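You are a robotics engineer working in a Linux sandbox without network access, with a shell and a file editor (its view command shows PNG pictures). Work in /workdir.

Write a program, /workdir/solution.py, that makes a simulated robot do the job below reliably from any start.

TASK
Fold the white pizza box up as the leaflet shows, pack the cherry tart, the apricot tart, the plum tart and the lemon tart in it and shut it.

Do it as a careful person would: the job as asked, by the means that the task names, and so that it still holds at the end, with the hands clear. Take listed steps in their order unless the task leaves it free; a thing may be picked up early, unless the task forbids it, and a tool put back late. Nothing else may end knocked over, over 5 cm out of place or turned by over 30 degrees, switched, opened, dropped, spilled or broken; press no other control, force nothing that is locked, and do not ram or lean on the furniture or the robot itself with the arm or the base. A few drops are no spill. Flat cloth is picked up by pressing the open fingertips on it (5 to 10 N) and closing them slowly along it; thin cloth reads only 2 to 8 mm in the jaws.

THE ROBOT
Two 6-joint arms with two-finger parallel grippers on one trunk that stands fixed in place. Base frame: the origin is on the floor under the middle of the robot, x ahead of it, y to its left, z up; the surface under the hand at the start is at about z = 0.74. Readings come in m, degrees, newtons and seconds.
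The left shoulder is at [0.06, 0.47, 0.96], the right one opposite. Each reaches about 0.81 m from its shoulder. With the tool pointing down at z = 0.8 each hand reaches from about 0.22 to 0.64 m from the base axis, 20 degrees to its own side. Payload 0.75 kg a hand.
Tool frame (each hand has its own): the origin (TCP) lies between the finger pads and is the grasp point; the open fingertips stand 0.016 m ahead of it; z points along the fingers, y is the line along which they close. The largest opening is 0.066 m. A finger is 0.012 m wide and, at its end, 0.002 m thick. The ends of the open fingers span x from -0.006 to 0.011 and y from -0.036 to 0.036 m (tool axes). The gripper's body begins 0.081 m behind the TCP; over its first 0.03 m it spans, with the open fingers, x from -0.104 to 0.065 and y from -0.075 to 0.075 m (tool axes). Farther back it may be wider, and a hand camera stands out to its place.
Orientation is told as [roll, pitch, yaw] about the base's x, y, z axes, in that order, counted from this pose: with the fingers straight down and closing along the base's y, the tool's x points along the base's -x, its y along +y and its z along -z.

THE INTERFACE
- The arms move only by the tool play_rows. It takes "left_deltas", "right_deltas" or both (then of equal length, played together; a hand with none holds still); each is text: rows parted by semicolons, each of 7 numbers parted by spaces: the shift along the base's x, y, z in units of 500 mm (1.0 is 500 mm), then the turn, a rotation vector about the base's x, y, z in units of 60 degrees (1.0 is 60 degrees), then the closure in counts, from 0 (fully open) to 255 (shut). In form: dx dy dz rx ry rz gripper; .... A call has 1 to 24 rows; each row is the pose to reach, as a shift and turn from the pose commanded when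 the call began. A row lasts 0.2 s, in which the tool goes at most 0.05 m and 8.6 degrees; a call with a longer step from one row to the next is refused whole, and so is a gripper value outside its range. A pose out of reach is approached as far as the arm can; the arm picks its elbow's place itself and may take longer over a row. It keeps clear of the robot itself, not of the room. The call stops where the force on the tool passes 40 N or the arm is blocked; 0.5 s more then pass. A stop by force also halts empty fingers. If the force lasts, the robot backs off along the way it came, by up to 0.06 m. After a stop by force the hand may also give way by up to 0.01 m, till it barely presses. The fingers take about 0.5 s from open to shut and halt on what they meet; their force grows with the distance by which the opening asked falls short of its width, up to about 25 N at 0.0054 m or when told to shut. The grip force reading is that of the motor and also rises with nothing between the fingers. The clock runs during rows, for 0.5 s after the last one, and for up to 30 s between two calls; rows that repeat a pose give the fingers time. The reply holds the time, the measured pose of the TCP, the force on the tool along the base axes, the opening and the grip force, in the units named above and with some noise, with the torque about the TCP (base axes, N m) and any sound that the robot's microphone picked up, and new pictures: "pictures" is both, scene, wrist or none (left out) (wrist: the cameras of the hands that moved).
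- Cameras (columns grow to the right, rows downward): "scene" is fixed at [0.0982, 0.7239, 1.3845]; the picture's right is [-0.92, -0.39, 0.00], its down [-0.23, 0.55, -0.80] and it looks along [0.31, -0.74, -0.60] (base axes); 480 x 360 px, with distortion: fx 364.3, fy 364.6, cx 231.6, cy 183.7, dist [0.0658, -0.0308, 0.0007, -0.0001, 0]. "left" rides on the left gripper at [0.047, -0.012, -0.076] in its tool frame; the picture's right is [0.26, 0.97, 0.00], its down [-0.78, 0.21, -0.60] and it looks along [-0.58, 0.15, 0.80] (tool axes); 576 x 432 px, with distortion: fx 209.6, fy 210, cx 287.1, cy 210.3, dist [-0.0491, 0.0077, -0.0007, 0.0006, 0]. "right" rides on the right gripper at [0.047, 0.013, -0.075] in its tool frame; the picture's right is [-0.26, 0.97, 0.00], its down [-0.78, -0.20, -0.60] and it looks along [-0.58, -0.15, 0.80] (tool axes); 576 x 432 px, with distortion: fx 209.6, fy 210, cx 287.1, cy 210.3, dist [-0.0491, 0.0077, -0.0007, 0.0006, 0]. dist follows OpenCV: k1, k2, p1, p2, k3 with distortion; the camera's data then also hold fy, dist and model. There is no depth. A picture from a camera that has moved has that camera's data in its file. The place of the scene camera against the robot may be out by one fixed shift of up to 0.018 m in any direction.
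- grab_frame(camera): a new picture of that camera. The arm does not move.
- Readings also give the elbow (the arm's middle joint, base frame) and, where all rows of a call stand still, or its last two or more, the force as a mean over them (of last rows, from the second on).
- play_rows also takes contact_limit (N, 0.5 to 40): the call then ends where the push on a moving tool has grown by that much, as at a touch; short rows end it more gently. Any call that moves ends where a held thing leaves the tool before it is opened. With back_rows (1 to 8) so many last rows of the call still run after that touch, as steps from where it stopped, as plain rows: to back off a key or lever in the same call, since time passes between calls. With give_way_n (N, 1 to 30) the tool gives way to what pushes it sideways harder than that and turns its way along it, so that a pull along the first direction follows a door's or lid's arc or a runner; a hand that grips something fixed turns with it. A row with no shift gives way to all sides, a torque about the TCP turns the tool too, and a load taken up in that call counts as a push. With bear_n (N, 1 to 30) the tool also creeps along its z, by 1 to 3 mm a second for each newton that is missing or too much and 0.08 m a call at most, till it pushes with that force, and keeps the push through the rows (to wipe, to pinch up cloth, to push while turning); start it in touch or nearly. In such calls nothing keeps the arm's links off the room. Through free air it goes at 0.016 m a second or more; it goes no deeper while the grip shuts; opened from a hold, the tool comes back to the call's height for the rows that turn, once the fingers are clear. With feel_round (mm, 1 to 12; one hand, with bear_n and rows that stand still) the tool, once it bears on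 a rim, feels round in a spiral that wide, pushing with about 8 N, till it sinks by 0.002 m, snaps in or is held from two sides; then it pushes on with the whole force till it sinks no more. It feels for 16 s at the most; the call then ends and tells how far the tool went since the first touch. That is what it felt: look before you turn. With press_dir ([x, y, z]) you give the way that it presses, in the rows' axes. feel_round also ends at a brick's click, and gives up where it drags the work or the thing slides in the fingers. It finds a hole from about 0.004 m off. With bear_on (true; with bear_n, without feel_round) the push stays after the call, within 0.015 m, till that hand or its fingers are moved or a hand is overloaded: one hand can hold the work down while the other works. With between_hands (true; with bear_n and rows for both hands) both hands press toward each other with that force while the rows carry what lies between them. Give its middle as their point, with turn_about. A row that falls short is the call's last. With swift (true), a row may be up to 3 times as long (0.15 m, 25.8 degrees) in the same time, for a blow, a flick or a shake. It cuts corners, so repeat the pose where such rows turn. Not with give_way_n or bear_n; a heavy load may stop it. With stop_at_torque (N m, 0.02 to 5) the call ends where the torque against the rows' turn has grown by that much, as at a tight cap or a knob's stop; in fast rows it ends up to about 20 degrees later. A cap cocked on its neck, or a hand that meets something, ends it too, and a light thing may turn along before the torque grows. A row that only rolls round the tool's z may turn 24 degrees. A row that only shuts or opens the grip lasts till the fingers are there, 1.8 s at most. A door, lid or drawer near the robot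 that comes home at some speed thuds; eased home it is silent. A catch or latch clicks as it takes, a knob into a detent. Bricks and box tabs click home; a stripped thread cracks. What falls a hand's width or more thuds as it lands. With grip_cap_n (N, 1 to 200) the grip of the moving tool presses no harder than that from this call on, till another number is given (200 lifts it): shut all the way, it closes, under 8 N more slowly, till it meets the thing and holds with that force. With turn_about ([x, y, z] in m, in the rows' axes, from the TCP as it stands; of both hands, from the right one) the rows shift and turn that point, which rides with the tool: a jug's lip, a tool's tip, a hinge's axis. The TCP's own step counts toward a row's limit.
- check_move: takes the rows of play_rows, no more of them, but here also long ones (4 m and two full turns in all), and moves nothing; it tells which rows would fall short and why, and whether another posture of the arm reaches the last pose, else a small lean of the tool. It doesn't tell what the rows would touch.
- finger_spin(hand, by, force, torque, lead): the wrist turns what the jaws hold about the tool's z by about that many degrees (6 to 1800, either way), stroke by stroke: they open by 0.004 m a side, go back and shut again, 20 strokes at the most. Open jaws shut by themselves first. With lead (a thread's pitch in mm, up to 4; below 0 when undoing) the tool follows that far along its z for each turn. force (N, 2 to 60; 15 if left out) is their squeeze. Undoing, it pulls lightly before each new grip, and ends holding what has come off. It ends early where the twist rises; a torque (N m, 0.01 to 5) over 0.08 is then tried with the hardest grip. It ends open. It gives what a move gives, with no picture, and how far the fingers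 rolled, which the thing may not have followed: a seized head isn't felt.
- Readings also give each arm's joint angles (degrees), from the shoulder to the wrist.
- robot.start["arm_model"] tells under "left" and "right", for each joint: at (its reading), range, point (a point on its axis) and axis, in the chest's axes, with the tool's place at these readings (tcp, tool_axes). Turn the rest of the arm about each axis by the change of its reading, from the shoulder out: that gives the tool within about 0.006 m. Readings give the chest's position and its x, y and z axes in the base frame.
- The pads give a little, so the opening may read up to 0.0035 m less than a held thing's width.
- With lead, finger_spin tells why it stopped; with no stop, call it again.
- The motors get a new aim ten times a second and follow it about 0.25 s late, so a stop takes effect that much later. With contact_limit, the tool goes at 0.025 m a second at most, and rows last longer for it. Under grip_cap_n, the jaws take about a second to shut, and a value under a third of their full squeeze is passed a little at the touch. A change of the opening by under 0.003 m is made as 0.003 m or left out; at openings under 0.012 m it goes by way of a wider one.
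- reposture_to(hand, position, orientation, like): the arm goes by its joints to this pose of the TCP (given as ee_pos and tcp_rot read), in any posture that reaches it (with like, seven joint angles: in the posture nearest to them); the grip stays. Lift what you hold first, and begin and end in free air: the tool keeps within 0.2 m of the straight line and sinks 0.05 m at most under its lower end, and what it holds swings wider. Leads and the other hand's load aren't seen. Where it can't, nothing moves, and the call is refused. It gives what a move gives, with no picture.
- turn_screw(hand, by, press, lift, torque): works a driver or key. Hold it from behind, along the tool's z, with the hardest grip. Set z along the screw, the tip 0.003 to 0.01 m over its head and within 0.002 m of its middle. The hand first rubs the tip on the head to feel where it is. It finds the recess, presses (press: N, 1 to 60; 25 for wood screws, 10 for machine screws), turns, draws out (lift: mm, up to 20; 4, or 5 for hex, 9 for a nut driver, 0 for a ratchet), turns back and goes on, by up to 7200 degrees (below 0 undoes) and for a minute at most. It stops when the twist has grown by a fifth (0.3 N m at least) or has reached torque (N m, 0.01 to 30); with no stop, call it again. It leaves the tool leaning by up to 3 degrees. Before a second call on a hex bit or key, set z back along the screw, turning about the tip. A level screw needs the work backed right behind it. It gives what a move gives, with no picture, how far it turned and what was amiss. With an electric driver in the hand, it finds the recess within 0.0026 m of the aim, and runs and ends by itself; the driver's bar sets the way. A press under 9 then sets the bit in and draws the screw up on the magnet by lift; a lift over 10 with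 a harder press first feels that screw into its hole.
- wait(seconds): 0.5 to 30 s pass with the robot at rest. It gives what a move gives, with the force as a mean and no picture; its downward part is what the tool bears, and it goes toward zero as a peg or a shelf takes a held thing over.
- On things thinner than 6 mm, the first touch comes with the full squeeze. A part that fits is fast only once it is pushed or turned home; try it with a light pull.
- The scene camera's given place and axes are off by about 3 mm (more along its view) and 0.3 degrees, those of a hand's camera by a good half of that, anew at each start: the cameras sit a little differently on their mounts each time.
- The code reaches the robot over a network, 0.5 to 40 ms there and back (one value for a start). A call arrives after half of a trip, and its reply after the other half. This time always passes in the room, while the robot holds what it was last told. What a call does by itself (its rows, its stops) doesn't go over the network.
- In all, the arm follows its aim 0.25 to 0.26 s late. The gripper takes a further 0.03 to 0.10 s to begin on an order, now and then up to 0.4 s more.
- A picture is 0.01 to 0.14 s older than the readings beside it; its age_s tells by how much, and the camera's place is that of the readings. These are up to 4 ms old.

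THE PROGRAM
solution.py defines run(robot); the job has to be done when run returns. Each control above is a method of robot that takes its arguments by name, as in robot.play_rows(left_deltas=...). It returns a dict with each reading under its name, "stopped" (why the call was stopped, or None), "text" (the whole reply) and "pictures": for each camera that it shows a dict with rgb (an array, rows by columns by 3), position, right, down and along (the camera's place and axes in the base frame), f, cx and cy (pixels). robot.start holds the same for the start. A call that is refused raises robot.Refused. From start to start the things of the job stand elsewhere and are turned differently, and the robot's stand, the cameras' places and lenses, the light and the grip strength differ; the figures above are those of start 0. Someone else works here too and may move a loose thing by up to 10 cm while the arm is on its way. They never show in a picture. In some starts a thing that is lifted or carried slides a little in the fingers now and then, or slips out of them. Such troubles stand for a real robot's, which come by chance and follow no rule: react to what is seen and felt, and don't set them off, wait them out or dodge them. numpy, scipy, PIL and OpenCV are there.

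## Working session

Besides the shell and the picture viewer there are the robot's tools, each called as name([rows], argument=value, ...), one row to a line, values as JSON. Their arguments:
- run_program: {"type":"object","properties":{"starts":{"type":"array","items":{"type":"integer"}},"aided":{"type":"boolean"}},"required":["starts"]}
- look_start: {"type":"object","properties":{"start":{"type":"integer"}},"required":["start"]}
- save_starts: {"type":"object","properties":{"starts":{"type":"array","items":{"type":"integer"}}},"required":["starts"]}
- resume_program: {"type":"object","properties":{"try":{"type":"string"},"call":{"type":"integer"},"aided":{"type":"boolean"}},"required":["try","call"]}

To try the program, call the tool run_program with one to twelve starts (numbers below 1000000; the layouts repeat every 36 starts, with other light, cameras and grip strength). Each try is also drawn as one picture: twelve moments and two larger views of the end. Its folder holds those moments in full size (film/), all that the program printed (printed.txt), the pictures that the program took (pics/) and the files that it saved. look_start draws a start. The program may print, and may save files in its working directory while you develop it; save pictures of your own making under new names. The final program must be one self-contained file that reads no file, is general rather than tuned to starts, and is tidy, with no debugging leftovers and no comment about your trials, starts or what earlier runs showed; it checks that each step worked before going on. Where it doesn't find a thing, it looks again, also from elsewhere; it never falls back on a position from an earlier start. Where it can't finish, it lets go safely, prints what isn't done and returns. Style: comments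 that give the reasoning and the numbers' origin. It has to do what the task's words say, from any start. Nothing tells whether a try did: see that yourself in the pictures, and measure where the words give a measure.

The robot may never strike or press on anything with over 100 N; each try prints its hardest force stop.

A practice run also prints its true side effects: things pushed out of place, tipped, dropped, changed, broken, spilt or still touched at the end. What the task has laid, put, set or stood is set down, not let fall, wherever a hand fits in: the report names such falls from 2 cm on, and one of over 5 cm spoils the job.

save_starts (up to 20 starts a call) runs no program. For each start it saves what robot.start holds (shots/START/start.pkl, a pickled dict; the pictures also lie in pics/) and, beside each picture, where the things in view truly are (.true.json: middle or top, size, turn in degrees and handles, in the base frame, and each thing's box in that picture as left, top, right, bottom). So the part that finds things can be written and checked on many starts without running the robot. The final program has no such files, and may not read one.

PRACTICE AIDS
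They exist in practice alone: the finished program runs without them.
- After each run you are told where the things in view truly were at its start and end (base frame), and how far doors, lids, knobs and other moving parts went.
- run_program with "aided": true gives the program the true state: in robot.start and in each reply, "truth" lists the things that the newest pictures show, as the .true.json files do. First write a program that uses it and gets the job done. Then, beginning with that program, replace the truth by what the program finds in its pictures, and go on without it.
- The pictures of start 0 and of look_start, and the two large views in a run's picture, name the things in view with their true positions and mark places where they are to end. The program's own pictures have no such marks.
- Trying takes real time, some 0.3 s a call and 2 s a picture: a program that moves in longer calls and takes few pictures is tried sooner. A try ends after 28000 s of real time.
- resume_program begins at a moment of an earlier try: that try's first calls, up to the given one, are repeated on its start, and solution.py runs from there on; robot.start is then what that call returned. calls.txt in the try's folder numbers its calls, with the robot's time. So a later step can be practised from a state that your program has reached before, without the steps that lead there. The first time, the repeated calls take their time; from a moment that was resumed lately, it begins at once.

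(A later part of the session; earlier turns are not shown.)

```bash
cd /workdir && cat src/p3_see.py
```

```text
# ---------------------------------------------------------------------------------------------
# Seeing. One Kalman filter holds the errors of both arms and of the scene camera, the place of
# the box and the angle of each fold. Every picture corrects it by the card's edges.

def block(xs, ys, zs):
    return np.array([(x, y, z) for x in xs for y in ys for z in zs]) * MM


def finger_corners(width, s):
    """Corners of a finger in the tool frame: a wedge that thickens toward its root."""
    w = width / 2 / MM
    levels = [((-0.5, 9.5), (0, 2.5), 16), ((-12, 25), (2, 21), -36), ((-17, 32), (3, 25), -49), ((-19, 27), (4, 26), -68)]
    return np.vstack([block(xs, [s * (w + y) for y in ys], [z]) for xs, ys, z in levels])


def arm_solids(arm):
    """Corner points of convex solids that cover an arm: fingers first."""
    p, R, _, points = arm.true_pose(arm.q)
    hand = [finger_corners(arm.width, s) for s in SIDES] + [
        block((-35, 35), (-70, 70), (-70, -125)), block((-110, 65), (-25, 25), (-75, -135)),
        block((-35, 35), (-35, 35), (-125, -225))]
    cube = block((-45, 45), (-45, 45), (-45, 45))
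    links = [np.vstack([points[a] + cube, points[b] + cube]) for a, b in ((0, 1), (1, 2), (2, 4))]
    return [solid @ R.T + p for solid in hand] + links


CELL = 3 * MM       # PLAN is a grid over all of the table that the arms can reach
PLAN = np.stack(np.meshgrid(np.arange(0.08, 0.82, CELL), np.arange(-0.74, 0.74, CELL), indexing="ij"), 2)


class View:
    """One picture with its lens; the camera's pose comes from the filter."""

    def __init__(self, picture, arm=None):
        self.arm = arm
        self.rgb = cv2.GaussianBlur(picture["rgb"].astype(np.float32), (0, 0), 0.7)
        self.shade = np.log(self.rgb.mean(2) + 12)
        self.warmth = (self.rgb[..., 0] - self.rgb[..., 2]) / (self.rgb.sum(2) + 30)
        self.focal = np.array([picture["f"], picture.get("fy", picture["f"])])
        self.centre = np.array([picture["cx"], picture["cy"]])
        self.dist = np.array(picture.get("dist", np.zeros(5)), float)
        axes = Rotation.from_matrix(np.column_stack([picture[k] for k in ("right", "down", "along")])).as_matrix()
        self.told = np.array(picture["position"], float), axes
        self.eye, self.axes = self.told
        self.slack = np.zeros(6)        # play in the joints, for this picture alone
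        if arm:
            self.q, (p, R) = arm.q.copy(), arm.reading
            self.mount = R.T @ (self.eye - p), R.T @ axes

    def project(self, points):
        """Pixels of points, and whether each lies before the camera and in the picture."""
        local = (points - self.eye) @ self.axes
        xy = local[:, :2] / np.maximum(local[:, 2:], 0.004)
        r2 = (xy ** 2).sum(1, keepdims=True)
        k1, k2, p1, p2, k3 = self.dist
        r = np.minimum(r2, 3.5 if self.arm else 1.0)    # the lens model holds only so far out
        cross = 2 * xy[:, :1] * xy[:, 1:]
        tangential = (r2 == r) * (cross * [p1, p2] + (r + 2 * xy ** 2) * [p2, p1])
        pixels = (xy * (1 + r * (k1 + r * (k2 + r * k3))) + tangential) * self.focal + self.centre
        inside = (pixels > 3).all(1) & (pixels < np.array(self.shade.shape[::-1]) - 4).all(1)
        return pixels, inside & (local[:, 2] > 0.02)

    def plan(self, level, *layers):
        """Layers of the picture as they lie on a level plane (PLAN), and where that is in sight."""
        pixels, seen = self.project(np.column_stack([PLAN.reshape(-1, 2), np.full(PLAN.size // 2, level)]))
        pixels = pixels.astype(np.float32).reshape(PLAN.shape)
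        hidden, *layers = (cv2.remap(layer, pixels, None, cv2.INTER_LINEAR) for layer in (self.hidden, *layers))
        steep = np.linalg.norm(PLAN - self.eye[:2], axis=2) < 2.5 * (self.eye[2] - level)
        return seen.reshape(steep.shape) & steep & (hidden == 0), *layers

    def hide(self, solids):
        """Mark the pixels behind these solids as unusable."""
        mask = np.zeros(self.shade.shape, np.uint8)
        for corners in solids:
            depth = (corners - self.eye) @ self.axes[:, 2] - 0.005
            a, b = np.nonzero((depth[:, None] > 0) & (depth[None] <= 0))
            cuts = corners[a] + (corners[b] - corners[a]) * (depth[a] / (depth[a] - depth[b]))[:, None]
            front = np.vstack([corners[depth > 0], cuts])
            if len(front) > 2:
                # straight edges bend in the lens, so points between the corners count too
                between = np.vstack([(front[:, None] * t + front[None] * (1 - t)).reshape(-1, 3) for t in (0.25, 0.5)])
                pixels = np.clip(self.project(between)[0], -20000, 20000)
                cv2.fillConvexPoly(mask, cv2.convexHull(pixels.astype(np.int32)), 1)
        if self.arm:
            mask[int(0.8 * len(mask)):] = 1             # the finger rail
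        self.hidden = cv2.dilate(mask, np.ones((11, 11) if self.arm else (5, 5), np.uint8))

    def across(self, points, along):
        """Pixels, image normals, and pixels per metre across lines through these points."""
        pixels, seen = self.project(points)
        slopes = np.stack([(self.project(points + 1e-4 * e)[0] - pixels) / 1e-4 for e in np.eye(3)], 2)
        tangent = np.einsum("nij,nj->ni", slopes, along)
        normal = tangent[:, ::-1] * [1, -1] / (np.linalg.norm(tangent, axis=1)[:, None] + 1e-9)
        return pixels, seen, normal, np.einsum("ni,nij->nj", normal, slopes), np.linalg.norm(tangent, axis=1)

    def profiles(self, pixels, normal, half):
        """Brightness (log) and warmth across lines in half-pixel steps, and where they may be used."""
        steps = np.arange(-half, half + 0.1, 0.5)
        rows, cols = (pixels[:, i:i + 1] + normal[:, i:i + 1] * steps for i in (1, 0))
        shade, warmth = (sum(map_coordinates(layer, [rows + d * normal[:, :1], cols - d * normal[:, 1:]], order=1,
                                             mode="nearest") for d in (-2, 0, 2)) / 3
                         for layer in (self.shade, self.warmth))
        return steps, shade, warmth, map_coordinates(self.hidden, [rows, cols], order=0, cval=1) == 0


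def peak(steps, score, strength):
    """Place of each row's highest score, refined on the parabola through its strength."""
    k = np.clip(score.argmax(1), 1, len(steps) - 2)
    a, b, c = (strength[np.arange(len(k)), k + d] for d in (-1, 0, 1))
    bend = np.minimum(a - 2 * b + c, -1e-9)
    found = (score[np.arange(len(k)), k] > 0) & (b >= a) & (b >= c)
    return steps[k] + np.clip(0.25 * (a - c) / bend, -0.25, 0.25), found


ARM_STATE = {"left": slice(0, 24), "right": slice(24, 48)}
SCENE, PLACE, TILT, FOLDS = slice(48, 54), slice(54, 57), slice(57, 60), slice(60, 60 + len(NAMES))
SIZE = FOLDS.stop
YAW = TILT.start + 2
JOINT_PLAY = 0.3 * DEG  # what the arm's model leaves unexplained in a single picture
VAGUE = 12              # a fold in more doubt than this (degrees) is looked for, not just corrected
# The corner of a fingertip that the hand's camera sees, and a point back along that finger
FINGER_RIDGE = np.array([(9.5, 0.5, 16), (19, 4, -16)]) * MM


class World:
    def __init__(self, start):
        self.x = np.zeros(SIZE)
        self.x[PLACE.start + 2] = TABLE + CARD / 2
        self.P = np.diag(np.r_[ARM_SPREAD, ARM_SPREAD, [10 * MM] * 3, [0.3 * DEG] * 3, 0.02, 0.02, 0.3 * MM,
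                               0.05 * DEG, 0.05 * DEG, 3 * DEG, [0.2 * DEG] * len(NAMES)] ** 2)
        self.arms = {hand: Arm(hand, start, self.x[ARM_STATE[hand]]) for hand in HANDS}

    # ---- the box as now believed

    @property
    def sense(self):
        """1 with the lid to the robot's left. With -1 the box's frame is mirrored, so that
        its x still points away from the robot and the hands merely swap their parts."""
        return 1 if np.cos(self.x[YAW]) > 0 else -1

    def box_axes(self):
        return turn(UP * self.x[YAW]) * [self.sense, 1, 1]

    def at(self, x, y, z=0.0):
        """Base-frame point for millimetres in the box's frame, z counted from the table."""
        return np.r_[self.x[PLACE][:2], TABLE] + self.towards(x, y, z) * MM

    def towards(self, x, y, z=0.0):
        return self.box_axes() @ np.array([x, y, z], float)

    def local(self, point):
        return self.box_axes().T @ (point - self.at(0, 0)) / MM

    def angle(self, name):
        return self.x[FOLDS][NAMES.index(name)] / DEG

    def doubt(self, name):
        k = FOLDS.start + NAMES.index(name)
        return np.sqrt(self.P[k, k]) / DEG

    def frames(self, **angles):
        folds = self.x[FOLDS].copy()
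        for name, angle in angles.items():
            folds[NAMES.index(name)] = angle * DEG
        return panel_frames(turn(np.r_[self.x[TILT][:2], 0]) @ self.box_axes(), self.x[PLACE], folds)

    def corners(self):
        """The corners of each panel as it now stands."""
        return [np.c_[PANELS[name][3], np.zeros(len(PANELS[name][3]))] @ R.T + t for name, (R, t) in self.frames().items()]

    def top(self):
        """Height of the box's highest corner over the table (mm)."""
        return (np.vstack(self.corners())[:, 2].max() - TABLE) / MM

    def reset(self, k, value, spread):
        self.x[k] = value
        self.P[k, :] = self.P[:, k] = 0
        self.P[k, k] = spread ** 2

    def expect(self, name, angle, spread):
        self.reset(FOLDS.start + NAMES.index(name), angle * DEG, spread * DEG)

    def loosen(self, shift, yaw, fold=0.0):
        """Allow for the box having slid (mm, degrees) and for its raised folds having crept."""
        for k, spread in ((PLACE.start, shift * MM), (PLACE.start + 1, shift * MM), (YAW, yaw * DEG)):
            self.P[k, k] += spread ** 2
        for k in range(FOLDS.start, SIZE):
            self.P[k, k] += (fold * DEG) ** 2 * (abs(self.x[k]) > 3 * DEG)

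    # ---- cameras

    def view(self, name, picture):
        view = View(picture, self.arms.get(name))
        self.aim(view)
        solids = {hand: arm_solids(arm) for hand, arm in self.arms.items()}
        view.hide([s for hand in HANDS for s in (solids[hand][:2] + solids[hand][5:7] if hand == name else solids[hand])])
        return view

    def aim(self, view):
        """Set the view's true pose; return how its shift and turn follow the state and the slack."""
        by_state, by_slack = np.zeros((6, SIZE)), np.zeros((6, 6))
        if view.arm is None:
            view.eye, view.axes = view.told[0] + self.x[SCENE][:3], turn(self.x[SCENE][3:]) @ view.told[1]
            by_state[:, SCENE] = np.eye(6)
            return by_state, by_slack
        arm, e = view.arm, view.arm.errors
        p, R, axes, points = arm.true_pose(view.q, view.slack)
        view.eye, view.axes = p + R @ (view.mount[0] + e[EYE_SHIFT]), R @ turn(e[EYE_TURN]) @ view.mount[1]
        by_slack = np.vstack([np.cross(axes, view.eye - points).T, axes.T])
        J = by_state[:, ARM_STATE[arm.name]]
        J[:, ZERO], J[:, FLEX] = by_slack, by_slack * levers(p, R, axes, points)
        J[:3, FOOT_SHIFT], J[:3, EYE_SHIFT], J[3:, EYE_TURN] = np.eye(3), R, R
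        J[:, FOOT_TURN] = np.vstack([-skew(view.eye - points[0]), np.eye(3)])
        return by_state, by_slack

    # ---- measuring

    def marks_in(self, view, frames, chosen):
        """Those of the chosen marks that this view should show, and what each should look like."""
        panel, kind = MARK_PANEL[chosen], MARK_KIND[chosen]
        Rs, ts = (np.array([frames[name][i] for name in NAMES]) for i in (0, 1))
        R = Rs[panel]
        points = np.einsum("nij,nj->ni", R, MARK_POINT[chosen]) + ts[panel]
        out, face = np.einsum("nij,nj->ni", R, MARK_OUT[chosen]), R[:, :, 2]
        _, seen, normal, slope, stretch = view.across(points, np.cross(face, out))
        scale = np.linalg.norm(slope, axis=1) + 1e-9
        facing = (slope * out).sum(1) / scale
        normal, slope = (v * np.where(facing < 0, -1, 1)[:, None] for v in (normal, slope))
        back = view.eye - points
        thick = (slope * face).sum(1) * CARD            # pixels that the cut covers
        band = (kind == FLUTED) & ((back * out).sum(1) > 0) & (np.abs(thick) > 2.5)
        # a band is seen even edge-on, so its line of sight is tried a little clear of the card
        seen &= (band | (np.abs(facing) > 0.08)) & (
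            first_hit(frames, view.eye, points + out * MM * band[:, None])[1] > np.linalg.norm(back, axis=1) - 4 * MM)
        # white card ends at the face that lies farther out in the picture; at a brown cut, at the nearer face
        nearer = points + face * (np.sign((back * face).sum(1)) * CARD / 2)[:, None]
        rim = points + face * (np.sign(thick) * CARD / 2)[:, None]
        beyond = slope / scale[:, None] ** 2
        behind = first_hit(frames, view.eye, rim + 1.5 * beyond)[0]
        level = (behind >= 0) & (np.abs((Rs[behind, :, 2] * face).sum(1)) > 0.97)
        line = (kind == SLOT) | (kind == HINGE) & level
        clear = (behind < 0) & (first_hit(frames, view.eye, rim + 5 * beyond)[0] < 0) & ~line & ~band
        step = (behind >= 0) & ~level & ~line & ~band
        near_face = line | step & (kind == HINGE) | (kind == FLUTED)
        points = np.where(band[:, None], points, np.where(near_face[:, None], nearer, rim))
        marks = dict(panel=panel, points=points, pixels=view.project(points)[0], normal=normal, slope=slope,
                     clear=clear, band=band, slot=kind == SLOT, line=line, sure=clear | band | (kind == SLOT),
                     weight=np.minimum(1.0, stretch * 5.5 * MM / 7))    # crowded marks repeat one another
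        return {key: value[seen & (clear | band | line | step)] for key, value in marks.items()}

    def strengths(self, view, marks, half):
        """How much each place across the marks looks as it should; 1 is the least that counts."""
        steps, shade, warmth, usable = view.profiles(marks["pixels"], marks["normal"], half + 4)
        fall = -2 * gaussian_filter1d(shade, 1.5, axis=1, order=1)
        dip, ridge = (gaussian_filter1d(v - v.mean(1, keepdims=True), 5, axis=1, order=2, truncate=5) * 25
                      for v in (shade, -warmth))
        clear, band, slot, line = (marks[key][:, None] for key in ("clear", "band", "slot", "line"))
        # card is over twice as bright as the table; folds and creases differ by a few per cent
        strength = np.select([clear, band, slot, line], [fall / 0.06, ridge / 0.012, dip / 0.05, dip / 0.008],
                             np.abs(fall) / 0.012)
        strength[~marks["sure"][:, None] & (gaussian_filter1d(np.abs(fall), 4, axis=1) > 0.07)] = 0
        return steps[8:-8], strength[:, 8:-8] * usable[:, 8:-8], usable[:, 8:-8]

    def jacobian(self, view, frames, marks):
        """Change of each mark's place across its line with the state and the view's slack."""
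        points, slope = marks["points"], marks["slope"]
        by_state, by_slack = self.aim(view)
        by_camera = -np.hstack([slope, np.cross(points - view.eye, slope)])
        H = by_camera @ by_state
        H[:, PLACE], H[:, TILT] = slope, np.cross(points - self.x[PLACE], slope)
        for k, name in enumerate(NAMES[1:], 1):
            (R, t), (_, point, axis, _) = frames[name], PANELS[name]
            lever = np.cross(points - R @ point - t, slope) @ (R @ axis) * self.sense
            H[:, FOLDS.start + k] = MOVED_BY[marks["panel"], k] * lever
        return H, by_camera @ by_slack

    def vague(self):
        return np.sqrt(np.diag(self.P)[FOLDS]) > VAGUE * DEG

    def update(self, views):
        """Fit the state to the views. Returns the share of the card's outline found in place."""
        n = SIZE + 6 * len(views)
        prior = np.zeros((n, n))
        prior[:SIZE, :SIZE], prior[SIZE:, SIZE:] = self.P, np.eye(n - SIZE) * JOINT_PLAY ** 2
        start, inverse = np.r_[self.x, np.zeros(n - SIZE)], np.linalg.inv(prior)
        state, chosen = start.copy(), ~MOVED_BY[MARK_PANEL][:, self.vague()].any(1)
        for view in views:
            view.slack = np.zeros(6)
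        # the search band starts as wide as the doubt and narrows to the sharpness of an edge
        for narrow in (1, 0.8, 0.6, 0.45, 0.3, 0.2, 0.12, 0.06, 0, 0):
            frames, information, pull, tally = self.frames(), inverse.copy(), inverse @ (start - state), np.zeros(2)
            for i, view in enumerate(views):
                self.aim(view)
                marks = self.marks_in(view, frames, chosen)
                if not len(marks["panel"]):
                    continue
                H = np.zeros((len(marks["panel"]), n))
                H[:, :SIZE], H[:, SIZE + 6 * i:SIZE + 6 * i + 6] = self.jacobian(view, frames, marks)
                wide = 1.2 + narrow * np.minimum(np.sqrt(((H @ prior) * H).sum(1)), 16)
                steps, strength, usable = self.strengths(view, marks, np.ceil(2.5 * wide.max()))
                near = np.exp(-0.5 * (steps / (1.5 * wide[:, None])) ** 2) * (np.abs(steps) < 2.5 * wide[:, None])
                offset, ok = peak(steps, np.sqrt(np.maximum(strength, 0)) * (strength > 1) * near, strength)
                ok &= marks["sure"] | (wide < 4)        # faint lines are mistaken from afar
                noise = np.where(marks["sure"], 1.0, 2.5) * np.maximum(1, wide / 2)
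                weight = ok * marks["weight"] / noise ** 2 / (1 + (offset / wide) ** 2) ** 2
                information += (H * weight[:, None]).T @ H
                pull += H.T @ (weight * offset)
                counted = marks["sure"] * usable[:, len(steps) // 2] * marks["weight"]
                tally += (counted * ok * (np.abs(offset) < 2)).sum(), counted.sum()
            state += np.linalg.solve(information, pull)
            self.x[:] = state[:SIZE]
            for i, view in enumerate(views):
                view.slack = state[SIZE + 6 * i:SIZE + 6 * i + 6].copy()
        self.P = np.linalg.inv(information)[:SIZE, :SIZE]
        for view in views:
            self.aim(view)
        return tally[0] / max(tally[1], 10)

    def agreement(self, views, frames, chosen):
        """Chosen marks that are found near their place, less half of those that are missing."""
        total = 0.0
        for view in views:
            marks = self.marks_in(view, frames, chosen)
            if len(marks["panel"]):
                _, strength, usable = self.strengths(view, marks, 3)
                found = np.clip(strength.max(1) - 0.5, 0, 1)
                total += (marks["weight"] * usable.all(1) * np.where(marks["sure"], 1.5 * found - 0.5, 0.2 * found - 0.1)).sum()
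        return total

    def scan(self, views, name):
        """The angle at which a vague fold best agrees with the views; None if none does."""
        k = NAMES.index(name)
        others = self.vague() & (np.arange(len(NAMES)) != k)
        chosen = MOVED_BY[MARK_PANEL, k] & ~MOVED_BY[MARK_PANEL][:, others].any(1)
        middle, doubt = self.angle(name), self.doubt(name)
        angles = np.arange(max(-3, middle - 2 * doubt), min(110, middle + 2 * doubt), 2.0)
        scores = np.array([self.agreement(views, self.frames(**{name: angle}), chosen) for angle in angles])
        scores = gaussian_filter1d(scores, 0.7)
        return angles[scores.argmax()] if scores.max() > 1.5 else None

    def fit(self, views):
        """Like update, but vague folds are looked for first, with the box fitted without them."""
        names = [name for name, vague in zip(NAMES, self.vague()) if vague]
        if names:
            before = self.x.copy(), self.P.copy()
            self.update(views)
            found = {}
            for name in names:
                angle = self.scan(views, name)
                if angle is not None:
                    found[name] = angle
                    self.expect(name, angle, 4)
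            self.x[:], self.P = before
            for name, angle in found.items():
                self.expect(name, angle, 4)
        return self.update(views)

    # ---- finding the box afresh

    def likeness(self, view, card):
        """For each cell of PLAN: how well the card's outline would fit with the box shifted there."""
        half = 150
        shape = np.zeros((2 * half + 1,) * 2, np.uint8)
        for corners in self.corners():
            rays = corners - view.eye
            shadow = view.eye + rays * ((TABLE - view.eye[2]) / np.minimum(rays[:, 2], -0.02))[:, None]
            cells = (shadow - self.x[PLACE])[:, 1::-1] / CELL + half
            cv2.fillConvexPoly(shape, np.round(np.clip(cells, -5000, 5000)).astype(np.int32), 1)
        around = cv2.dilate(shape, np.ones((17, 17), np.uint8)) - shape
        template = shape / max(shape.sum(), 1) - around / max(around.sum(), 1)
        return cv2.filter2D(card, -1, template.astype(np.float32), borderType=cv2.BORDER_CONSTANT)

    def search(self, views, turns, reach, blur):
        """Place and yaw, within these turns (degrees) and reach (m) of the present ones, at which
        the bright patch in the views best fits the box. The views may disagree by blur (m)."""
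        cards = []
        for view in views:
            seen, shade, warmth = view.plan(TABLE, view.shade, view.warmth)
            seen &= warmth < np.median(view.warmth) + 0.08      # neither crust nor a wooden floor
            levels = np.clip(shade * 40, 0, 255).astype(np.uint8)
            split = cv2.threshold(levels[seen], 0, 255, cv2.THRESH_OTSU)[0] if seen.any() else 0
            cards.append((np.where(levels > split, 1, -1) * seen).astype(np.float32))
        within = np.linalg.norm(PLAN - self.x[PLACE][:2], axis=2) < reach
        slack = np.ones((2 * int(blur / CELL) + 1,) * 2, np.uint8)
        yaw, results = self.x[YAW], []
        for change in turns:
            self.x[YAW] = yaw + change * DEG
            maps = [self.likeness(view, card) for view, card in zip(views, cards)]
            score = np.where(within, sum(cv2.dilate(m, slack) + m / 2 for m in maps), -np.inf)
            results.append((score.max(), *PLAN.reshape(-1, 2)[score.argmax()], self.x[YAW]))
        self.x[YAW] = yaw
        return max(results)[1:]

    def place(self, x, y, yaw, shift, turned):
        self.reset(PLACE.start, x, shift * MM)
        self.reset(PLACE.start + 1, y, shift * MM)
        self.reset(YAW, yaw, turned * DEG)

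    # ---- the fingertips

    def sight_fingertips(self, view):
        """With the open fingers before the card: learn from their tips how the camera sits."""
        arm = view.arm
        p, R = arm.true_pose(view.q, view.slack)[:2]
        rows, misses = [], []
        for s in SIDES:
            corner, root = (p + R @ (v * [1, s, 1] + [0, s * arm.width / 2, 0]) for v in FINGER_RIDGE)
            (pixel, behind), seen = view.project(np.array([corner, root]))
            offsets = np.stack(np.meshgrid(*[np.arange(-13, 13, 0.25)] * 2), 2).reshape(-1, 2)
            window = map_coordinates(view.rgb.mean(2), (pixel + offsets).T[::-1], order=1)
            dark, bright = np.percentile(window, (4, 60))
            along = offsets @ unit(pixel - behind)
            finger = window < (dark + bright) / 2
            if not seen[0] or bright < 1.8 * dark or finger[along > 10].any():
                return False
            misses += list(offsets[finger & (along > along[finger].max() - 1)].mean(0))
            slopes = np.column_stack([(view.project(corner[None] + 1e-4 * e)[0][0] - pixel) / 1e-4 for e in np.eye(3)])
            H = np.zeros((2, SIZE))
            H[:, ARM_STATE[arm.name]][:, EYE_SHIFT] = -slopes @ R
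            H[:, ARM_STATE[arm.name]][:, EYE_TURN] = -np.cross(corner - view.eye, slopes) @ R
            rows.append(H)
        H = np.vstack(rows)
        gain = self.P @ H.T @ np.linalg.inv(H @ self.P @ H.T + 0.5 ** 2 * np.eye(4))
        self.x += gain @ misses
        self.P -= gain @ H @ self.P
        return True


# ---- the tarts: dark cups, 56 mm wide and 22 mm high, with a rim of crust round the filling

TART_RADIUS, TART_TOP = 28 * MM, 21 * MM
# In the order of packing: hue of each filling (degrees, the table taken as grey), and the log
# of its red against that of its crust.
FILLINGS = {"cherry": (4, -0.18), "apricot": (27, 0.16), "plum": (-8, -0.6), "lemon": (46, 0.19)}


def ring(inner, outer):
    radius = np.hypot(*np.mgrid[-15:16, -15:16]) * CELL
    weights = np.clip(np.minimum(radius - inner, outer - radius) / CELL + 0.5, 0, 1)
    return (weights / weights.sum()).astype(np.float32)


def find_tarts(view, level=TABLE):
    """name -> (middle, its spread in m) of the tarts standing on this level that the view shows."""
    seen, warmth, rgb = view.plan(level + TART_TOP, view.warmth, view.rgb)
    if not seen.any():
        return {}
    crust = np.clip((warmth - np.median(warmth[seen]) - 0.05) / 0.1, 0, 1)
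    kernels = ring(21 * MM, TART_RADIUS), ring(TART_RADIUS + MM, 36 * MM), ring(6 * MM, 15 * MM)
    shares = [np.maximum(cv2.filter2D(seen.astype(np.float32), -1, k), 1e-3) for k in kernels]

    def mean(layer, k):
        return cv2.filter2D(layer * seen, -1, kernels[k]) / shares[k]

    score = (mean(crust, 0) - mean(crust, 1)) * (np.minimum.reduce(shares) > 0.55)
    peaks = (score > 0.5) & (score == cv2.dilate(score, np.ones((15, 15), np.uint8)))
    red, green, blue = (mean(rgb[..., c], 2) / np.median(rgb[..., c][seen]) for c in range(3))
    hue = np.degrees(np.arctan2(np.sqrt(3) * (green - blue), 2 * red - green - blue))
    redness = np.log((mean(rgb[..., 0], 2) + 8) / (mean(rgb[..., 0], 0) + 8))
    found = []
    for i, j in np.argwhere(peaks[2:-2, 2:-2]) + 2:
        near = slice(i - 2, i + 3), slice(j - 2, j + 3)
        weights = np.maximum(score[near] - 0.7 * score[i, j], 0)
        middle = np.einsum("ij,ijk->k", weights, PLAN[near]) / weights.sum()
        # an error of aim grows with the distance and with the slant of the view
        slanted = np.sum((np.r_[middle, level] - view.eye) ** 2) / (view.eye[2] - level)
        spread = MM + (0.02 if view.arm else 0.006) * slanted / shares[0][i, j] ** 2
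        unlike, name = min((np.hypot((hue[i, j] - h) / 10, (redness[i, j] - r) / 0.15), name)
                           for name, (h, r) in FILLINGS.items())
        if spread < 16 * MM:
            found.append((unlike, name, tuple(middle), spread))
    return {name: (np.array(middle), spread) for _, name, middle, spread in sorted(found, reverse=True)}
```

```bash
cd /workdir && cat src/p4_move.py
```

```text
# ---------------------------------------------------------------------------------------------
# Moving. Paths are laid out for the true fingertips, turned into joint angles, and sent with
# the lead that the soft joints need.

class Failed(Exception):
    """A move ended early, or a step did not have the effect that it should."""


class Pose(NamedTuple):
    tip: np.ndarray                     # middle of the fingertips
    axes: np.ndarray
    opening: float = 0.0                # mm
    push: np.ndarray = np.zeros(3)      # force of the fingertips on the work

    def shifted(self, shift):
        return self._replace(tip=self.tip + shift)

    def raised(self, mm):
        return self._replace(tip=self.tip + UP * mm * MM, push=np.zeros(3))

    def backed(self, mm):
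        return self._replace(tip=self.tip - self.axes[:, 2] * mm * MM, push=np.zeros(3))

    def opened(self, mm):
        return self._replace(opening=mm)

    def pressing(self, newtons):
        return self._replace(push=-UP * newtons)


USUAL = np.array([45, 35, 90, 0, 50, 30]) * DEG     # elbow up, wrist unflipped, for either arm
FULL_GRIP = 200                                     # lifts the cap on the grip
LOCKED = 0.42       # share of the outline in place: a right fit gives about 0.7, a wrong one 0.2


def frame(z, y):
    """Tool axes with z as given and y as near to the given one as can be."""
    z = unit(z)
    y = unit(y - z * np.dot(y, z))
    return np.column_stack([np.cross(y, z), y, z])


def between(a, b, t):
    return a[0] + (b[0] - a[0]) * t, turn(turn_of(b[1] @ a[1].T) * t) @ a[1]


def steps_apart(a, b, stride, swing):
    return max(np.linalg.norm(b[0] - a[0]) / stride, np.linalg.norm(turn_of(b[1] @ a[1].T)) / swing)


class Hand:
    """The moves of one hand. Lengths are in millimetres, angles in degrees."""

    def __init__(self, rig, name):
        self.rig, self.name, self.world, self.arm = rig, name, rig.world, rig.world.arms[name]
        self.side = 1 if name == "left" else -1
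        self.level = 0.0                # how much too high the fingertips read, found by touch
        self.bias = np.zeros(3)         # see guide

    @property
    def width(self):
        return self.arm.width / MM

    @property
    def height(self):
        return (self.arm.tip_pose()[0][2] - TABLE) / MM - self.level

    def here(self):
        return Pose(*self.arm.tip_pose(), self.arm.opening)

    def pose(self, x, y, z, lean=0.0, opening=0.0, crosswise=False):
        """A pose in the box's frame; with a lean the fingers point toward the lid's end.

        The jaws close along y, or crosswise along x with the camera on the hand's own side.
        """
        world = self.world
        across = world.towards(self.side, 0) if crosswise else world.towards(0, world.sense)
        return Pose(world.at(x, y, z + self.level), frame(world.towards(0, sin(lean), -cos(lean)), across), opening)

    def reaching(self, point, z, lean, opening=0.0):
        """A pose over a point of the table with the fingers leaning straight away from the shoulder."""
        away = unit(np.r_[point[:2] - self.arm.chain.point[0][:2], 0])
        return Pose(np.r_[point[:2], TABLE + (z + self.level) * MM],
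                    frame(away * sin(lean) - UP * cos(lean), np.cross(UP, away)), opening)

    def posture(self, pose):
        """Joint angles for a pose, as near to the usual ones as can be; None if out of reach."""
        solutions = [self.arm.joints_for(pose.tip, pose.axes, USUAL + [0, 0, 0, 0, 0, roll * DEG]) for roll in (0, -90, 90)]
        return min((q for q, miss in solutions if miss < MM), key=lambda q: np.abs(q - USUAL).sum(), default=None)

    def ease(self, pose):
        """Degrees to spare from a stretched elbow, where the joints' friction alone reads as
        40 N, and from a straight wrist, where the arm can't follow a row."""
        q = self.posture(pose)
        return -90 if q is None else min(q[2] / DEG - 55, q[4] / DEG - 10, 6)

    def best_lean(self, *spots):
        """The lean nearest to 15 degrees that is easy at all these (point, height)."""
        return max((15, 20, 10, 26, 4, 32, 38, 45), key=lambda lean: min(self.ease(self.reaching(*spot, lean)) for spot in spots))

    def track(self, path, stride):
        """(joint angles, opening, push) for each row along straight lines through the poses."""
        arm = self.arm
        q, last, rows = arm.goal, Pose(*arm.tip_pose(arm.goal), push=arm.push), []
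        for pose in path:
            change = pose.push - last.push
            parts = int(max(steps_apart(last, pose, stride * MM, min(6, 0.7 * stride) * DEG), np.linalg.norm(change) / 6)) + 1
            for k in range(1, parts + 1):
                q, miss = arm.joints_for(*between(last, pose, k / parts), q)
                if miss > MM:
                    raise Failed(f"a pose is out of the {self.name} hand's reach")
                rows.append((q, pose.opening, last.push + change * k / parts))
            last = pose
        return rows

    def move(self, *path, stride=30, cap=None):
        """Go through the poses, stride at most in a row; cap limits the grip from now on."""
        self.rig.move({self: path}, stride, cap)

    def arrive(self, *path, stride=30):
        """Move through free air, and take what the joints fell short by into their lead."""
        self.move(*path, stride=stride)
        self.arm.learn()
        self.bias = np.zeros(3)

    def guide(self, *path, stride=8, gain=(0.6, 0.5)):
        """Move against the card's spring. What the hand misses its aim by, level and upright,
        goes into its next move with these gains."""
        self.move(*[pose.shifted(self.bias) for pose in path], stride=stride)
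        self.bias = self.bias + (path[-1].tip - self.here().tip) * np.repeat(gain, (2, 1))

    def rise(self, z):
        if self.height < z - 15:
            self.move(self.here().raised(z - self.height))

    def fly(self, pose):
        """Go by the joints to a pose high up; afterwards the commanded pose is known exactly."""
        arm, q = self.arm, self.posture(pose)
        if q is None:
            raise Failed(f"a pose is out of the {self.name} hand's reach")
        self.rise(min(110, (pose.tip[2] - TABLE) / MM))
        way = np.clip((q - arm.q) / (0.3 * DEG), -1, 1)
        p, R = arm.chain.forward(q + arm.lead(q, way))[:2]
        reply = self.rig.call("reposture_to", hand=self.name, position=p.tolist(), like=np.degrees(np.insert(q, 2, 0)).tolist(),
                              orientation=Rotation.from_matrix(R @ DOWNWARD).as_euler("xyz", degrees=True).tolist())
        arm.goal, arm.way, arm.sent, arm.push = q, way, (p, R), np.zeros(3)
        self.rig.check(reply, [self])

    def park(self):
        """Wait out at the side, high over the tarts and looking down on them."""
        self.rise(self.world.top() + 50)
        self.fly(self.reaching(np.array([0.43, self.side * 0.43]), 260, 0))

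    def withdraw(self):
        """Let go of whatever is held or pressed, and draw back along the fingers."""
        pose = self.here().opened(min(self.width + 16, FULL_WIDTH) if self.width > 1 else 0)
        self.move(pose, pose, pose.raised(3), stride=10, cap=FULL_GRIP)
        if self.height < 90:
            self.move(pose.raised(3).backed(45), stride=15)
            self.rise(110)

    def hold(self, x, y, lean, newtons):
        """Pin the box's floor to the table with the shut fingertips."""
        if self.arm.push.any():
            return
        self.fly(self.pose(x, y, 120, lean))
        self.arrive(self.pose(x, y, 70, lean), self.pose(x, y, 13, lean))
        self.move(self.pose(x, y, CARD / MM, lean).pressing(6), stride=5)
        self.move(self.here().pressing(newtons), stride=5)

    def unhold(self):
        self.move(self.here(), self.here().raised(100), stride=20)


class Rig:
    """Both hands, the cameras, and what they have shown."""

    def __init__(self, robot):
        self.robot = robot
        self.world = World(robot.start)
        self.hands = {name: Hand(self, name) for name in HANDS}
        self.tarts = {}                 # name -> (middle, its spread)
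        self.clicks = 0

    def call(self, control, **arguments):
        try:
            reply = getattr(self.robot, control)(**arguments)
        except self.robot.Refused as refusal:
            raise Failed(f"the robot refused a move: {refusal}") from None
        for arm in self.world.arms.values():
            arm.read(reply)
        self.clicks += str(reply.get("heard")).count("click")
        return reply

    def check(self, reply, hands):
        if reply["stopped"] or "out of reach" in reply["text"]:
            for hand in hands:
                hand.arm.halt(np.array(reply[hand.name + "_wrist_force"]))
            raise Failed(reply["stopped"] or "a row fell short")

    def move(self, paths, stride=30, cap=None):
        """Play the paths (hand -> poses) together; the shorter one waits at its end.

        Each joint is led by its friction while it turns. The lead is taken back in two last
        rows, so that a hand at rest presses with just what its lag is worth.
        """
        tracks = {hand: hand.track(path, stride) for hand, path in paths.items()}
        rows = {hand: [] for hand in tracks}
        for hand in tracks:
            hand.arm.way = np.zeros(6)
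        for i in range(max(map(len, tracks.values())) + 2):
            legs = {hand: (rows[hand][-1][0] if i else hand.arm.sent,
                           hand.arm.command(*track[min(i, len(track) - 1)], gliding=i <= len(track)))
                    for hand, track in tracks.items()}
            parts = int(max(steps_apart(a, b, 0.048, 8.3 * DEG) for a, b in legs.values())) + 1
            for hand, (a, b) in legs.items():
                closure = int(np.clip(round(255 * (1 - hand.arm.opening / FULL_WIDTH)), 0, 255))
                rows[hand] += [(between(a, b, k / parts), closure) for k in range(1, parts + 1)]
        for first in range(0, max(map(len, rows.values())), 24):
            arguments = {} if cap is None else {"grip_cap_n": cap}
            for hand in rows:
                (p0, R0), chunk = hand.arm.sent, rows[hand][first:first + 24]
                arguments[hand.name + "_deltas"] = "; ".join(
                    " ".join(f"{v:.6f}" for v in np.r_[(p - p0) / 0.5, turn_of(R @ R0.T) / (60 * DEG)]) + f" {closure}"
                    for (p, R), closure in chunk)
            reply = self.call("play_rows", **arguments)
            for hand in rows:
                hand.arm.sent = rows[hand][first:first + 24][-1][0]
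            self.check(reply, rows)

    def views(self, *cameras):
        return [self.world.view(name, self.robot.grab_frame(camera=name)["pictures"][name]) for name in cameras]

    def note_tarts(self, views):
        """A sighting replaces what is known if it is sharper, or if the tart has plainly moved."""
        for view in views:
            for name, (middle, spread) in find_tarts(view).items():
                known, doubt = self.tarts.get(name, (middle, np.inf))
                if spread < doubt or np.linalg.norm(middle - known) > 2 * (spread + doubt):
                    self.tarts[name] = middle, spread

    def observe(self, *cameras, slid=4.0):
        """Take pictures and correct what is believed; the box may have slid by so many mm."""
        world, views = self.world, self.views(*cameras)
        world.loosen(slid, slid / 3, 1.0)
        before = world.x.copy(), world.P.copy()
        if world.fit(views) < LOCKED:
            world.x[:], world.P = before
            raise Failed("the box is not where it was")
        self.note_tarts(views)
        return views

    def locate(self, views, guesses, shift):
        """Fit the box from each guess (x, y, yaw) and keep the best fit, if it is a good one."""
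        world, fits = self.world, []
        x, P = world.x.copy(), world.P.copy()
        for guess in guesses:
            world.x[:], world.P = x, P.copy()
            world.place(*guess, shift, 3)
            fits.append((world.fit(views), world.x.copy(), world.P))
        share, *best = max(fits, key=lambda fit: fit[0])
        world.x[:], world.P = best if share > LOCKED else (x, P)
        for view in views:
            view.slack = np.zeros(6)
            world.aim(view)
        if share > LOCKED:
            self.note_tarts(views)
        return share > LOCKED
```

```bash
cd /workdir && cat src/p5_fold.py
```

```text
# ---------------------------------------------------------------------------------------------
# Working on one crease. A crease keeps about 0.63 of the farthest bend that it has had, less
# 10 degrees (measured), so a wall stands upright only after a bend to about 160 degrees.

def springback(farthest):
    return 0.63 * farthest - 10


class Crease:
    """A hand at work across a crease, with one finger inside it and one outside.

    Places are (inward of the crease, over the table); a positive tilt leans the hand over the box.
    """

    def __init__(self, hand, name, along=0.0):
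        self.hand, self.world, self.name = hand, hand.world, name
        _, point, axis, outline = PANELS[name]
        self.out = np.cross(UP, axis)
        self.place = point / MM + np.abs(axis) * along
        self.length = np.median(np.sort((outline - point[:2]) @ self.out[:2])[-2:]) / MM

    def outer(self, inward, z, tilt, width=0.0, ask=None, push=(0, 0)):
        """The pose with the outer fingertip at this place; push is (inward, down)."""
        world, out = self.world, self.world.towards(*self.out)
        across = out * cos(tilt) + UP * sin(tilt)
        usual = self.hand.pose(0, 0, 0, crosswise=abs(self.out[0]) > 0.5).axes[:, 1]
        tip = world.at(*self.place[:2], z + self.hand.level) - (out * inward + across * width / 2) * MM
        return Pose(tip, frame(out * sin(tilt) - UP * cos(tilt), across * np.sign(usual @ out)),
                    width if ask is None else ask, -out * push[0] - UP * push[1])

    def inner(self, inset, rise, tilt, width, ask=None, press=0.0):
        """The pose with the inner fingertip inset from the crease and rise over the card."""
        return self.outer(inset - width * cos(tilt), CARD / MM + rise + width * sin(tilt), tilt, width, ask, (0, press))

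    def on_wall(self, angle, r, tilt, ask, press=0.0):
        """The pose with the middle of the fingertips r up a wall that stands at this angle."""
        return self.outer(-r * cos(angle), CARD / MM / 2 + r * sin(angle), tilt, 0, ask, (0, press))

    def inner_tip(self):
        """Inset of the inner fingertip and its rise over the card, as read."""
        tip, axes = self.hand.here()[:2]
        across = axes[:, 1] * np.sign(axes[:, 1] @ self.world.towards(*self.out))
        local = self.world.local(tip - across * self.hand.width * MM / 2)
        return (self.place - local) @ self.out, local[2] - self.hand.level - CARD / MM

    def hover(self, angle):
        """Over the crease, with the open fingers either side of the wall's plan."""
        return self.inner(4, max(25, self.length * sin(angle) + 10), 0, min(self.length + 12, FULL_WIDTH))

    def approach(self):
        pose = self.hover(90)
        self.hand.fly(pose.raised(60))
        self.hand.arrive(pose, self.hover(self.world.angle(self.name)))

    def measure(self):
        """The wall's angle, seen from where the hand hovers or else from farther in."""
        self.hand.rig.observe(self.hand.name)
        if self.world.doubt(self.name) > 6:
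            self.hand.arrive(self.hover(90), self.inner(45, 75, 0, FULL_WIDTH))
            self.hand.rig.observe(self.hand.name, "scene")
            if self.world.doubt(self.name) > 6:
                raise Failed(f"the {self.name} can't be made out")
            self.hand.arrive(self.hover(90), self.hover(self.world.angle(self.name)))
        return self.world.angle(self.name)

    def seat(self, angle, tilt):
        """Set the inner fingertip into the crease and bring the outer finger up to the wall's edge."""
        hand, span = self.hand, self.length * cos(angle) + 2 + 3 * sin(angle)
        wide = self.length + 12
        hand.move(self.inner(3.5, 8, tilt, span, wide), self.inner(3.5, 0, tilt, span, wide, 6), stride=4, cap=FULL_GRIP)
        hand.level = np.clip(hand.level + self.inner_tip()[1], -6, 6)
        # pressed so lightly, the box slides until the edge and the crease just fit between the fingers
        hand.move(self.inner(3.5, 0, tilt, span, span + 5, 6), *[self.inner(3.5, 0, tilt, span, span, 6)] * 2, stride=6)
        return self.inner_tip()[0], span

    def bite(self, angle, farthest=52):
        """Pinch the wall between its edge and its crease and tilt the hand, so that the outer
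        finger takes the edge along by friction. The grip stays under the inner fingertip's
        friction, lest that slide; the press eases off with the tilt, to stay under the force stop."""
        hand = self.hand
        start = -2.4 / self.length / DEG if angle < 4 else 0    # outer fingertip down on the table
        inset, span = self.seat(angle, start)
        self.world.expect(self.name, angle + 15, 20)
        hand.move(self.inner(inset, 0, start, span, span, 22), stride=6)
        hand.move(*[self.inner(inset, 0, start, span, 0, 22)] * 5, cap=12)
        for tilt, cap, press in ((13, 12, 21), (22, 16, 20), (28, 19, 17), (farthest, 19, 16)):
            if hand.width > span - 14:
                hand.move(self.inner(self.inner_tip()[0], 0, tilt, hand.width, 0, press), stride=5, cap=cap)
        tilt, width, inset = min(springback(angle + farthest), 35), hand.width, self.inner_tip()[0]
        wide = self.length + 10
        hand.move(self.inner(inset, 0, tilt + 5, width, 0, 14), *[self.inner(inset, 0, tilt + 5, width + 2, width + 4, 10)] * 2,
                  self.inner(inset + 1, 2, tilt, width + 4), *[self.inner(inset + 3, 3, tilt, wide)] * 2, stride=8)
        hand.arrive(self.inner(inset + 3, 6, 0, wide), self.hover(40), stride=12)

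    def stand_up(self, angle, tilt):
        """Shut the jaws on a wall that slopes enough to rise between them, then tilt it farther."""
        hand = self.hand
        inset, span = self.seat(angle, 0)
        self.world.expect(self.name, (angle + springback(86 + tilt)) / 2, 20)
        hand.move(self.inner(inset, 0, 0, span, span, 20), stride=6, cap=20)
        hand.move(*[self.inner(inset - 2, 0, 0, width, width - 3, 16) for width in np.linspace(span, 3, 10)],
                  *[self.inner(inset - 2, 0, 0, 2, 0, 16)] * 2, stride=6)
        self.check_grip()
        inset, back = self.inner_tip()[0], springback(86 + tilt) - 77
        hand.move(self.inner(inset + 1, 0, tilt, 2, 0, 12), stride=10, cap=FULL_GRIP)
        hand.move(self.inner(inset, 0, back, 2, 0, 12), self.inner(inset + 4, 3, back, 14, 24),
                  self.on_wall(back + 83, self.length + 12, back, 24), stride=10)
        hand.arrive(self.hover(90), stride=15)

    def overbend(self, angle):
        """Take the wall half way up, where the gripper's body clears the box at a tilt of 56."""
        hand, r = self.hand, self.length / 2 + 1
        tilt = min(angle - 77, 0)
        hand.move(self.on_wall(angle + 4, self.length + 12, tilt, 24), self.on_wall(angle + 4, r, tilt, 24), stride=10, cap=FULL_GRIP)
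        self.world.expect(self.name, 75, 13)
        hand.move(*[self.on_wall(angle + 6, r, tilt, 0)] * 3)
        self.check_grip()
        hand.move(*[self.on_wall(85 + t, r, t, 0, 8) for t in (0, 8, 16, 24, 32, 40, 48, 52, 56, 56)], stride=10)
        hand.move(*[self.on_wall(85 + t, r, t, 0, 8) for t in (45, 30, 15, 0)], self.on_wall(78, r, -7, 0), stride=12)
        hand.arrive(*[self.on_wall(78, r, -7, 24)] * 2, self.on_wall(82, self.length + 12, -7, 24), self.hover(90), stride=15)

    def press_over(self, angle):
        """Lay the flank of the shut fingers on the edge of a wall that is nearly upright and
        press it right over. The push points downward, so the box needs no holding."""
        def over(angle, press=0.0):
            flank = max(51, angle - 90)     # the flank is 21 degrees off the fingers' axis
            inward = -self.length * cos(angle) - 1.4 * sin(angle) - 11 * sin(flank) - 1.7
            return self.outer(inward, self.length * sin(angle) - 1.4 * cos(angle) - 11 * cos(flank) + 2.4, 30, push=(0, press))

        self.hand.move(over(angle).raised(30), over(angle).raised(10), stride=20, cap=FULL_GRIP)
        self.world.expect(self.name, 85, 13)
        self.hand.move(over(angle), over(angle, 7), stride=5)
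        self.hand.move(*[over(a, 7) for a in np.linspace(angle, 161, 12)[1:]], stride=8)
        self.hand.arrive(*[over(a, 2) for a in np.linspace(161, 95, 6)], over(85).raised(8), over(85).raised(30),
                         self.hover(90), stride=15)

    def check_grip(self):
        if not 1.2 < self.hand.width < 5:
            raise Failed(f"the {self.name} is not between the fingers")

    def set_to(self, rest):
        """Bend the wall in stages, each chosen by the angle seen, until it rests at this angle."""
        self.approach()
        for _ in range(9):
            angle = self.measure()
            if angle >= rest:
                self.hand.rise(100)
                return
            if angle < 29:
                self.bite(max(angle, 0), 52 if rest > 20 else 38)
            elif angle < 58:
                self.stand_up(angle, 48 if rest > 50 else 8)
            elif angle < 75.5:
                self.overbend(angle)
            else:
                self.press_over(angle)
        raise Failed(f"the {self.name} does not stay up")


def swing_ear(hand, end, s, start, farthest, rest):
    """Swing an ear in with the shut fingers, half way up it, until it rests at this angle."""
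    world, name = hand.world, named(end + " ear", s)
    e, r = (-1, 43) if end == "front" else (1, 38)

    def at(angle, r=r):
        hinge = 91.5 + 25 / np.tan(world.angle(named("side", s)) * DEG)
        return hand.pose(s * (hinge - r * sin(angle)), e * (93.2 + r * cos(angle)), 22.5, -25 * e)

    for _ in range(3):
        if world.doubt(name) < 6 and world.angle(name) >= rest:
            return
        first = min(start, world.angle(name) - 32)
        hand.move(at(first, r + 4).raised(55), at(first, r + 4))
        world.expect(name, 60, 25)
        hand.move(*[at(a) for a in np.linspace(first + 15, farthest, 11)], stride=12)
        hand.arrive(*[at(a) for a in np.linspace(farthest, 50, 6)], at(50).raised(55), at(75, 20).raised(60), stride=20)
        hand.rig.observe(hand.name)
        farthest += 3
    if world.doubt(name) > 6 or world.angle(name) < rest:
        raise Failed(f"the {name} does not stay in")


class Hem(Crease):
    """The front wall with its narrow top and its inner wall, which fold over the front ears.
    The other hand pins the floor meanwhile."""

    def __init__(self, hand):
        super().__init__(hand, "front")

    def crease_top(self):
        """Slide the jaws over the lifted inner wall up to the narrow top, bend that by 110
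        degrees, and with the same grip lift the front wall far enough for a finger to go under."""
        hand, at = self.hand, self.outer
        hand.move(at(-120, 70, -20, 30), cap=FULL_GRIP)
        hand.arrive(at(-116, 20, -55, 30), stride=20)
        hand.rig.observe(hand.name)
        hand.guide(at(-114, 6, -55, 30), gain=(0.8, 0.8))
        hand.guide(at(-112, 5, -55, 30), at(-94, 5, -55, 30))
        self.world.expect("front", 12, 10)
        self.world.expect("top", 35, 25)
        self.world.expect("inner", 9, 6)
        hand.guide(at(-75, 14, -55, 30, push=(1, -1.5)), at(-52, 19, -52, 30, push=(2, -2)))
        hand.guide(at(-45, 17, -50, 16, push=(1, -2)))
        hand.guide(*[at(-44.5, 17, -50, 2, 0, (0, -2))] * 3, gain=(0, 0))
        self.check_grip()
        hand.guide(at(-46.5, 11, -20, 2, 0, (-1, 3)), at(-48.5, 5, 10, 2, 0, (0, 5)), at(-48.5, 4, 35, 2, 0, (0, 7)), gain=(0, 0))
        self.check_grip()

        def lifted(angle, force, ask=0):
            return at(-48.5 * cos(angle), 2.5 + 48.5 * sin(angle), min(angle - 20, 15), 2, ask, (force * sin(angle), -force * cos(angle)))

        hand.guide(at(-48.5, 4, -10, 2, 0, (0, 3)), gain=(0, 0))
        hand.bias = hand.bias / 2
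        hand.guide(*[lifted(angle, min(angle / 4, 4)) for angle in range(10, 51, 10)])
        free = lifted(25, 0, 24)
        hand.guide(lifted(35, 0), lifted(25, 0), free, free, gain=(0, 0))
        hand.arrive(at(-60, 100, 5, 2, 24), stride=15)
        self.world.expect("front", 23, 6)

    def clasp(self, wall, hem, r, push, d=36):
        """The pose with the outer fingertip r up the front wall and the inner one d along the
        inner wall; hem is the sum of the top's and the inner wall's angles."""
        def along(angle):
            return np.array([-cos(angle), sin(angle)])

        top = np.interp(hem, (66, 100, 130, 160, 180), (59, 83, 92, 95, 75))   # its share, as measured
        inner = 48 * along(wall) + 6.8 * along(wall + top) + d * along(wall + hem) - 1.4 * along(wall + hem + 90)
        outer = (inner[1] if r is None else r) * along(wall) - 1.4 * along(wall + 90)
        gap = inner - outer
        return self.outer(outer[0], outer[1] + 1.4, -np.arctan2(gap[1], gap[0]) / DEG, np.linalg.norm(gap), push=push)

    def roll_over(self):
        """Raise the front wall with the lower finger, fold the hem over with the upper one, and
        go down astride it until the inner wall stands on the floor."""
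        hand, at, clasp = self.hand, self.outer, self.clasp

        def arc(angle):
            return at(-40 * cos(angle) - 1.4 * sin(angle), 1.4 + 40 * sin(angle) - 1.4 * cos(angle), -62, FULL_WIDTH,
                      push=(4.2 * sin(angle), -4.2 * cos(angle)))

        hand.move(at(-100, 110, -20, FULL_WIDTH), cap=FULL_GRIP)
        hand.arrive(at(-110, 44, -62, FULL_WIDTH), stride=20)
        hand.guide(at(-76, 25, -62, FULL_WIDTH), at(-58, 14, -62, FULL_WIDTH), at(-38, 10, -62, FULL_WIDTH), gain=(0, 0.5))
        for name, angle, spread in (("front", 55, 20), ("top", 62, 8), ("inner", 50, 28)):
            self.world.expect(name, angle, spread)
        for angles in (range(24, 61, 6), (66, 72), (76, 80)):
            hand.guide(*map(arc, angles), gain=(0.8, 0.5))
        # The hem bears on the ears and so draws the sides upright, but it also pushes the ears
        # inward, where they would prop it. Eased once, it lets them spring back.
        for stretch in ([(80, 40, (4, 0))] * 3 + [(80, 66, (4, 0))], [(82, 75, (2, 3)), (82, 85, (2, 3))],
                        [(84, 92, (0, 5)), (84, 100, (0, 5)), (86, 108, (0, 6))],
                        [(86, 100, (2, 2)), (86, 90, (2, 2)), (86, 80, (4, 0)), (86, 70, (4, 0))],
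                        [(86, 85, (2, 3)), (87, 92, (0, 5)), (87, 100, (0, 5)), (87, 108, (0, 5))]):
            hand.guide(*[clasp(wall, hem, 39, push) for wall, hem, push in stretch], gain=(0.6, 0))
        for hem, d in ((125, 36), (140, 37), (152, 38), (164, 40)):
            hand.guide(clasp(89, hem - 6, None, (0, 6), d), clasp(89, hem, None, (0, 6), d), stride=5, gain=(0.5, 0))
        hand.guide(*[clasp(89, 178, None, (0, 4), 41).opened(0)] * 4, gain=(0, 0))

    def lock(self):
        """With the hem pinched: ease the grip, so that the tabs can drop, and draw them down."""
        hand = self.hand
        if not 6.5 < hand.width < 12:
            raise Failed("the hem is not folded between the fingers")
        for name, angle in (("front", 89.5), ("top", 80), ("inner", 100)):
            self.world.expect(name, angle, 4)
        for s in SIDES:
            self.world.expect(named("side", s), 88.7, 1)
            self.world.expect(named("front ear", s), 89.5, 1)
        pose = hand.here()
        for cap in (13, 7, 5, 4):
            hand.move(*[pose] * 3, cap=cap)
        for down in (2, 4, 6):
            if hand.rig.clicks < 2:
                hand.move(*[pose.raised(-down).pressing(3)] * 3, stride=4)
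        pose = hand.here().opened(24)
        hand.move(pose, pose, pose.raised(60), stride=15, cap=FULL_GRIP)

    def press_home(self):
        """Press on the top, with the fingertips across it lest they wedge into a crease. More
        than about 20 N there would tip the box."""
        hand = self.hand
        pose = hand.pose(0, -93, 52.5, opening=30, crosswise=True)
        hand.fly(pose.raised(55))
        hand.arrive(pose.raised(12))
        hand.rig.observe(hand.name)
        pose = hand.pose(0, -93, 52.5, opening=30, crosswise=True)
        hand.move(pose.raised(3), pose.pressing(6), *[pose.pressing(14)] * 2, stride=4)
        hand.move(pose, pose.raised(50), stride=15)
        self.world.expect("top", 88, 4)
        self.world.expect("inner", 92, 4)
```

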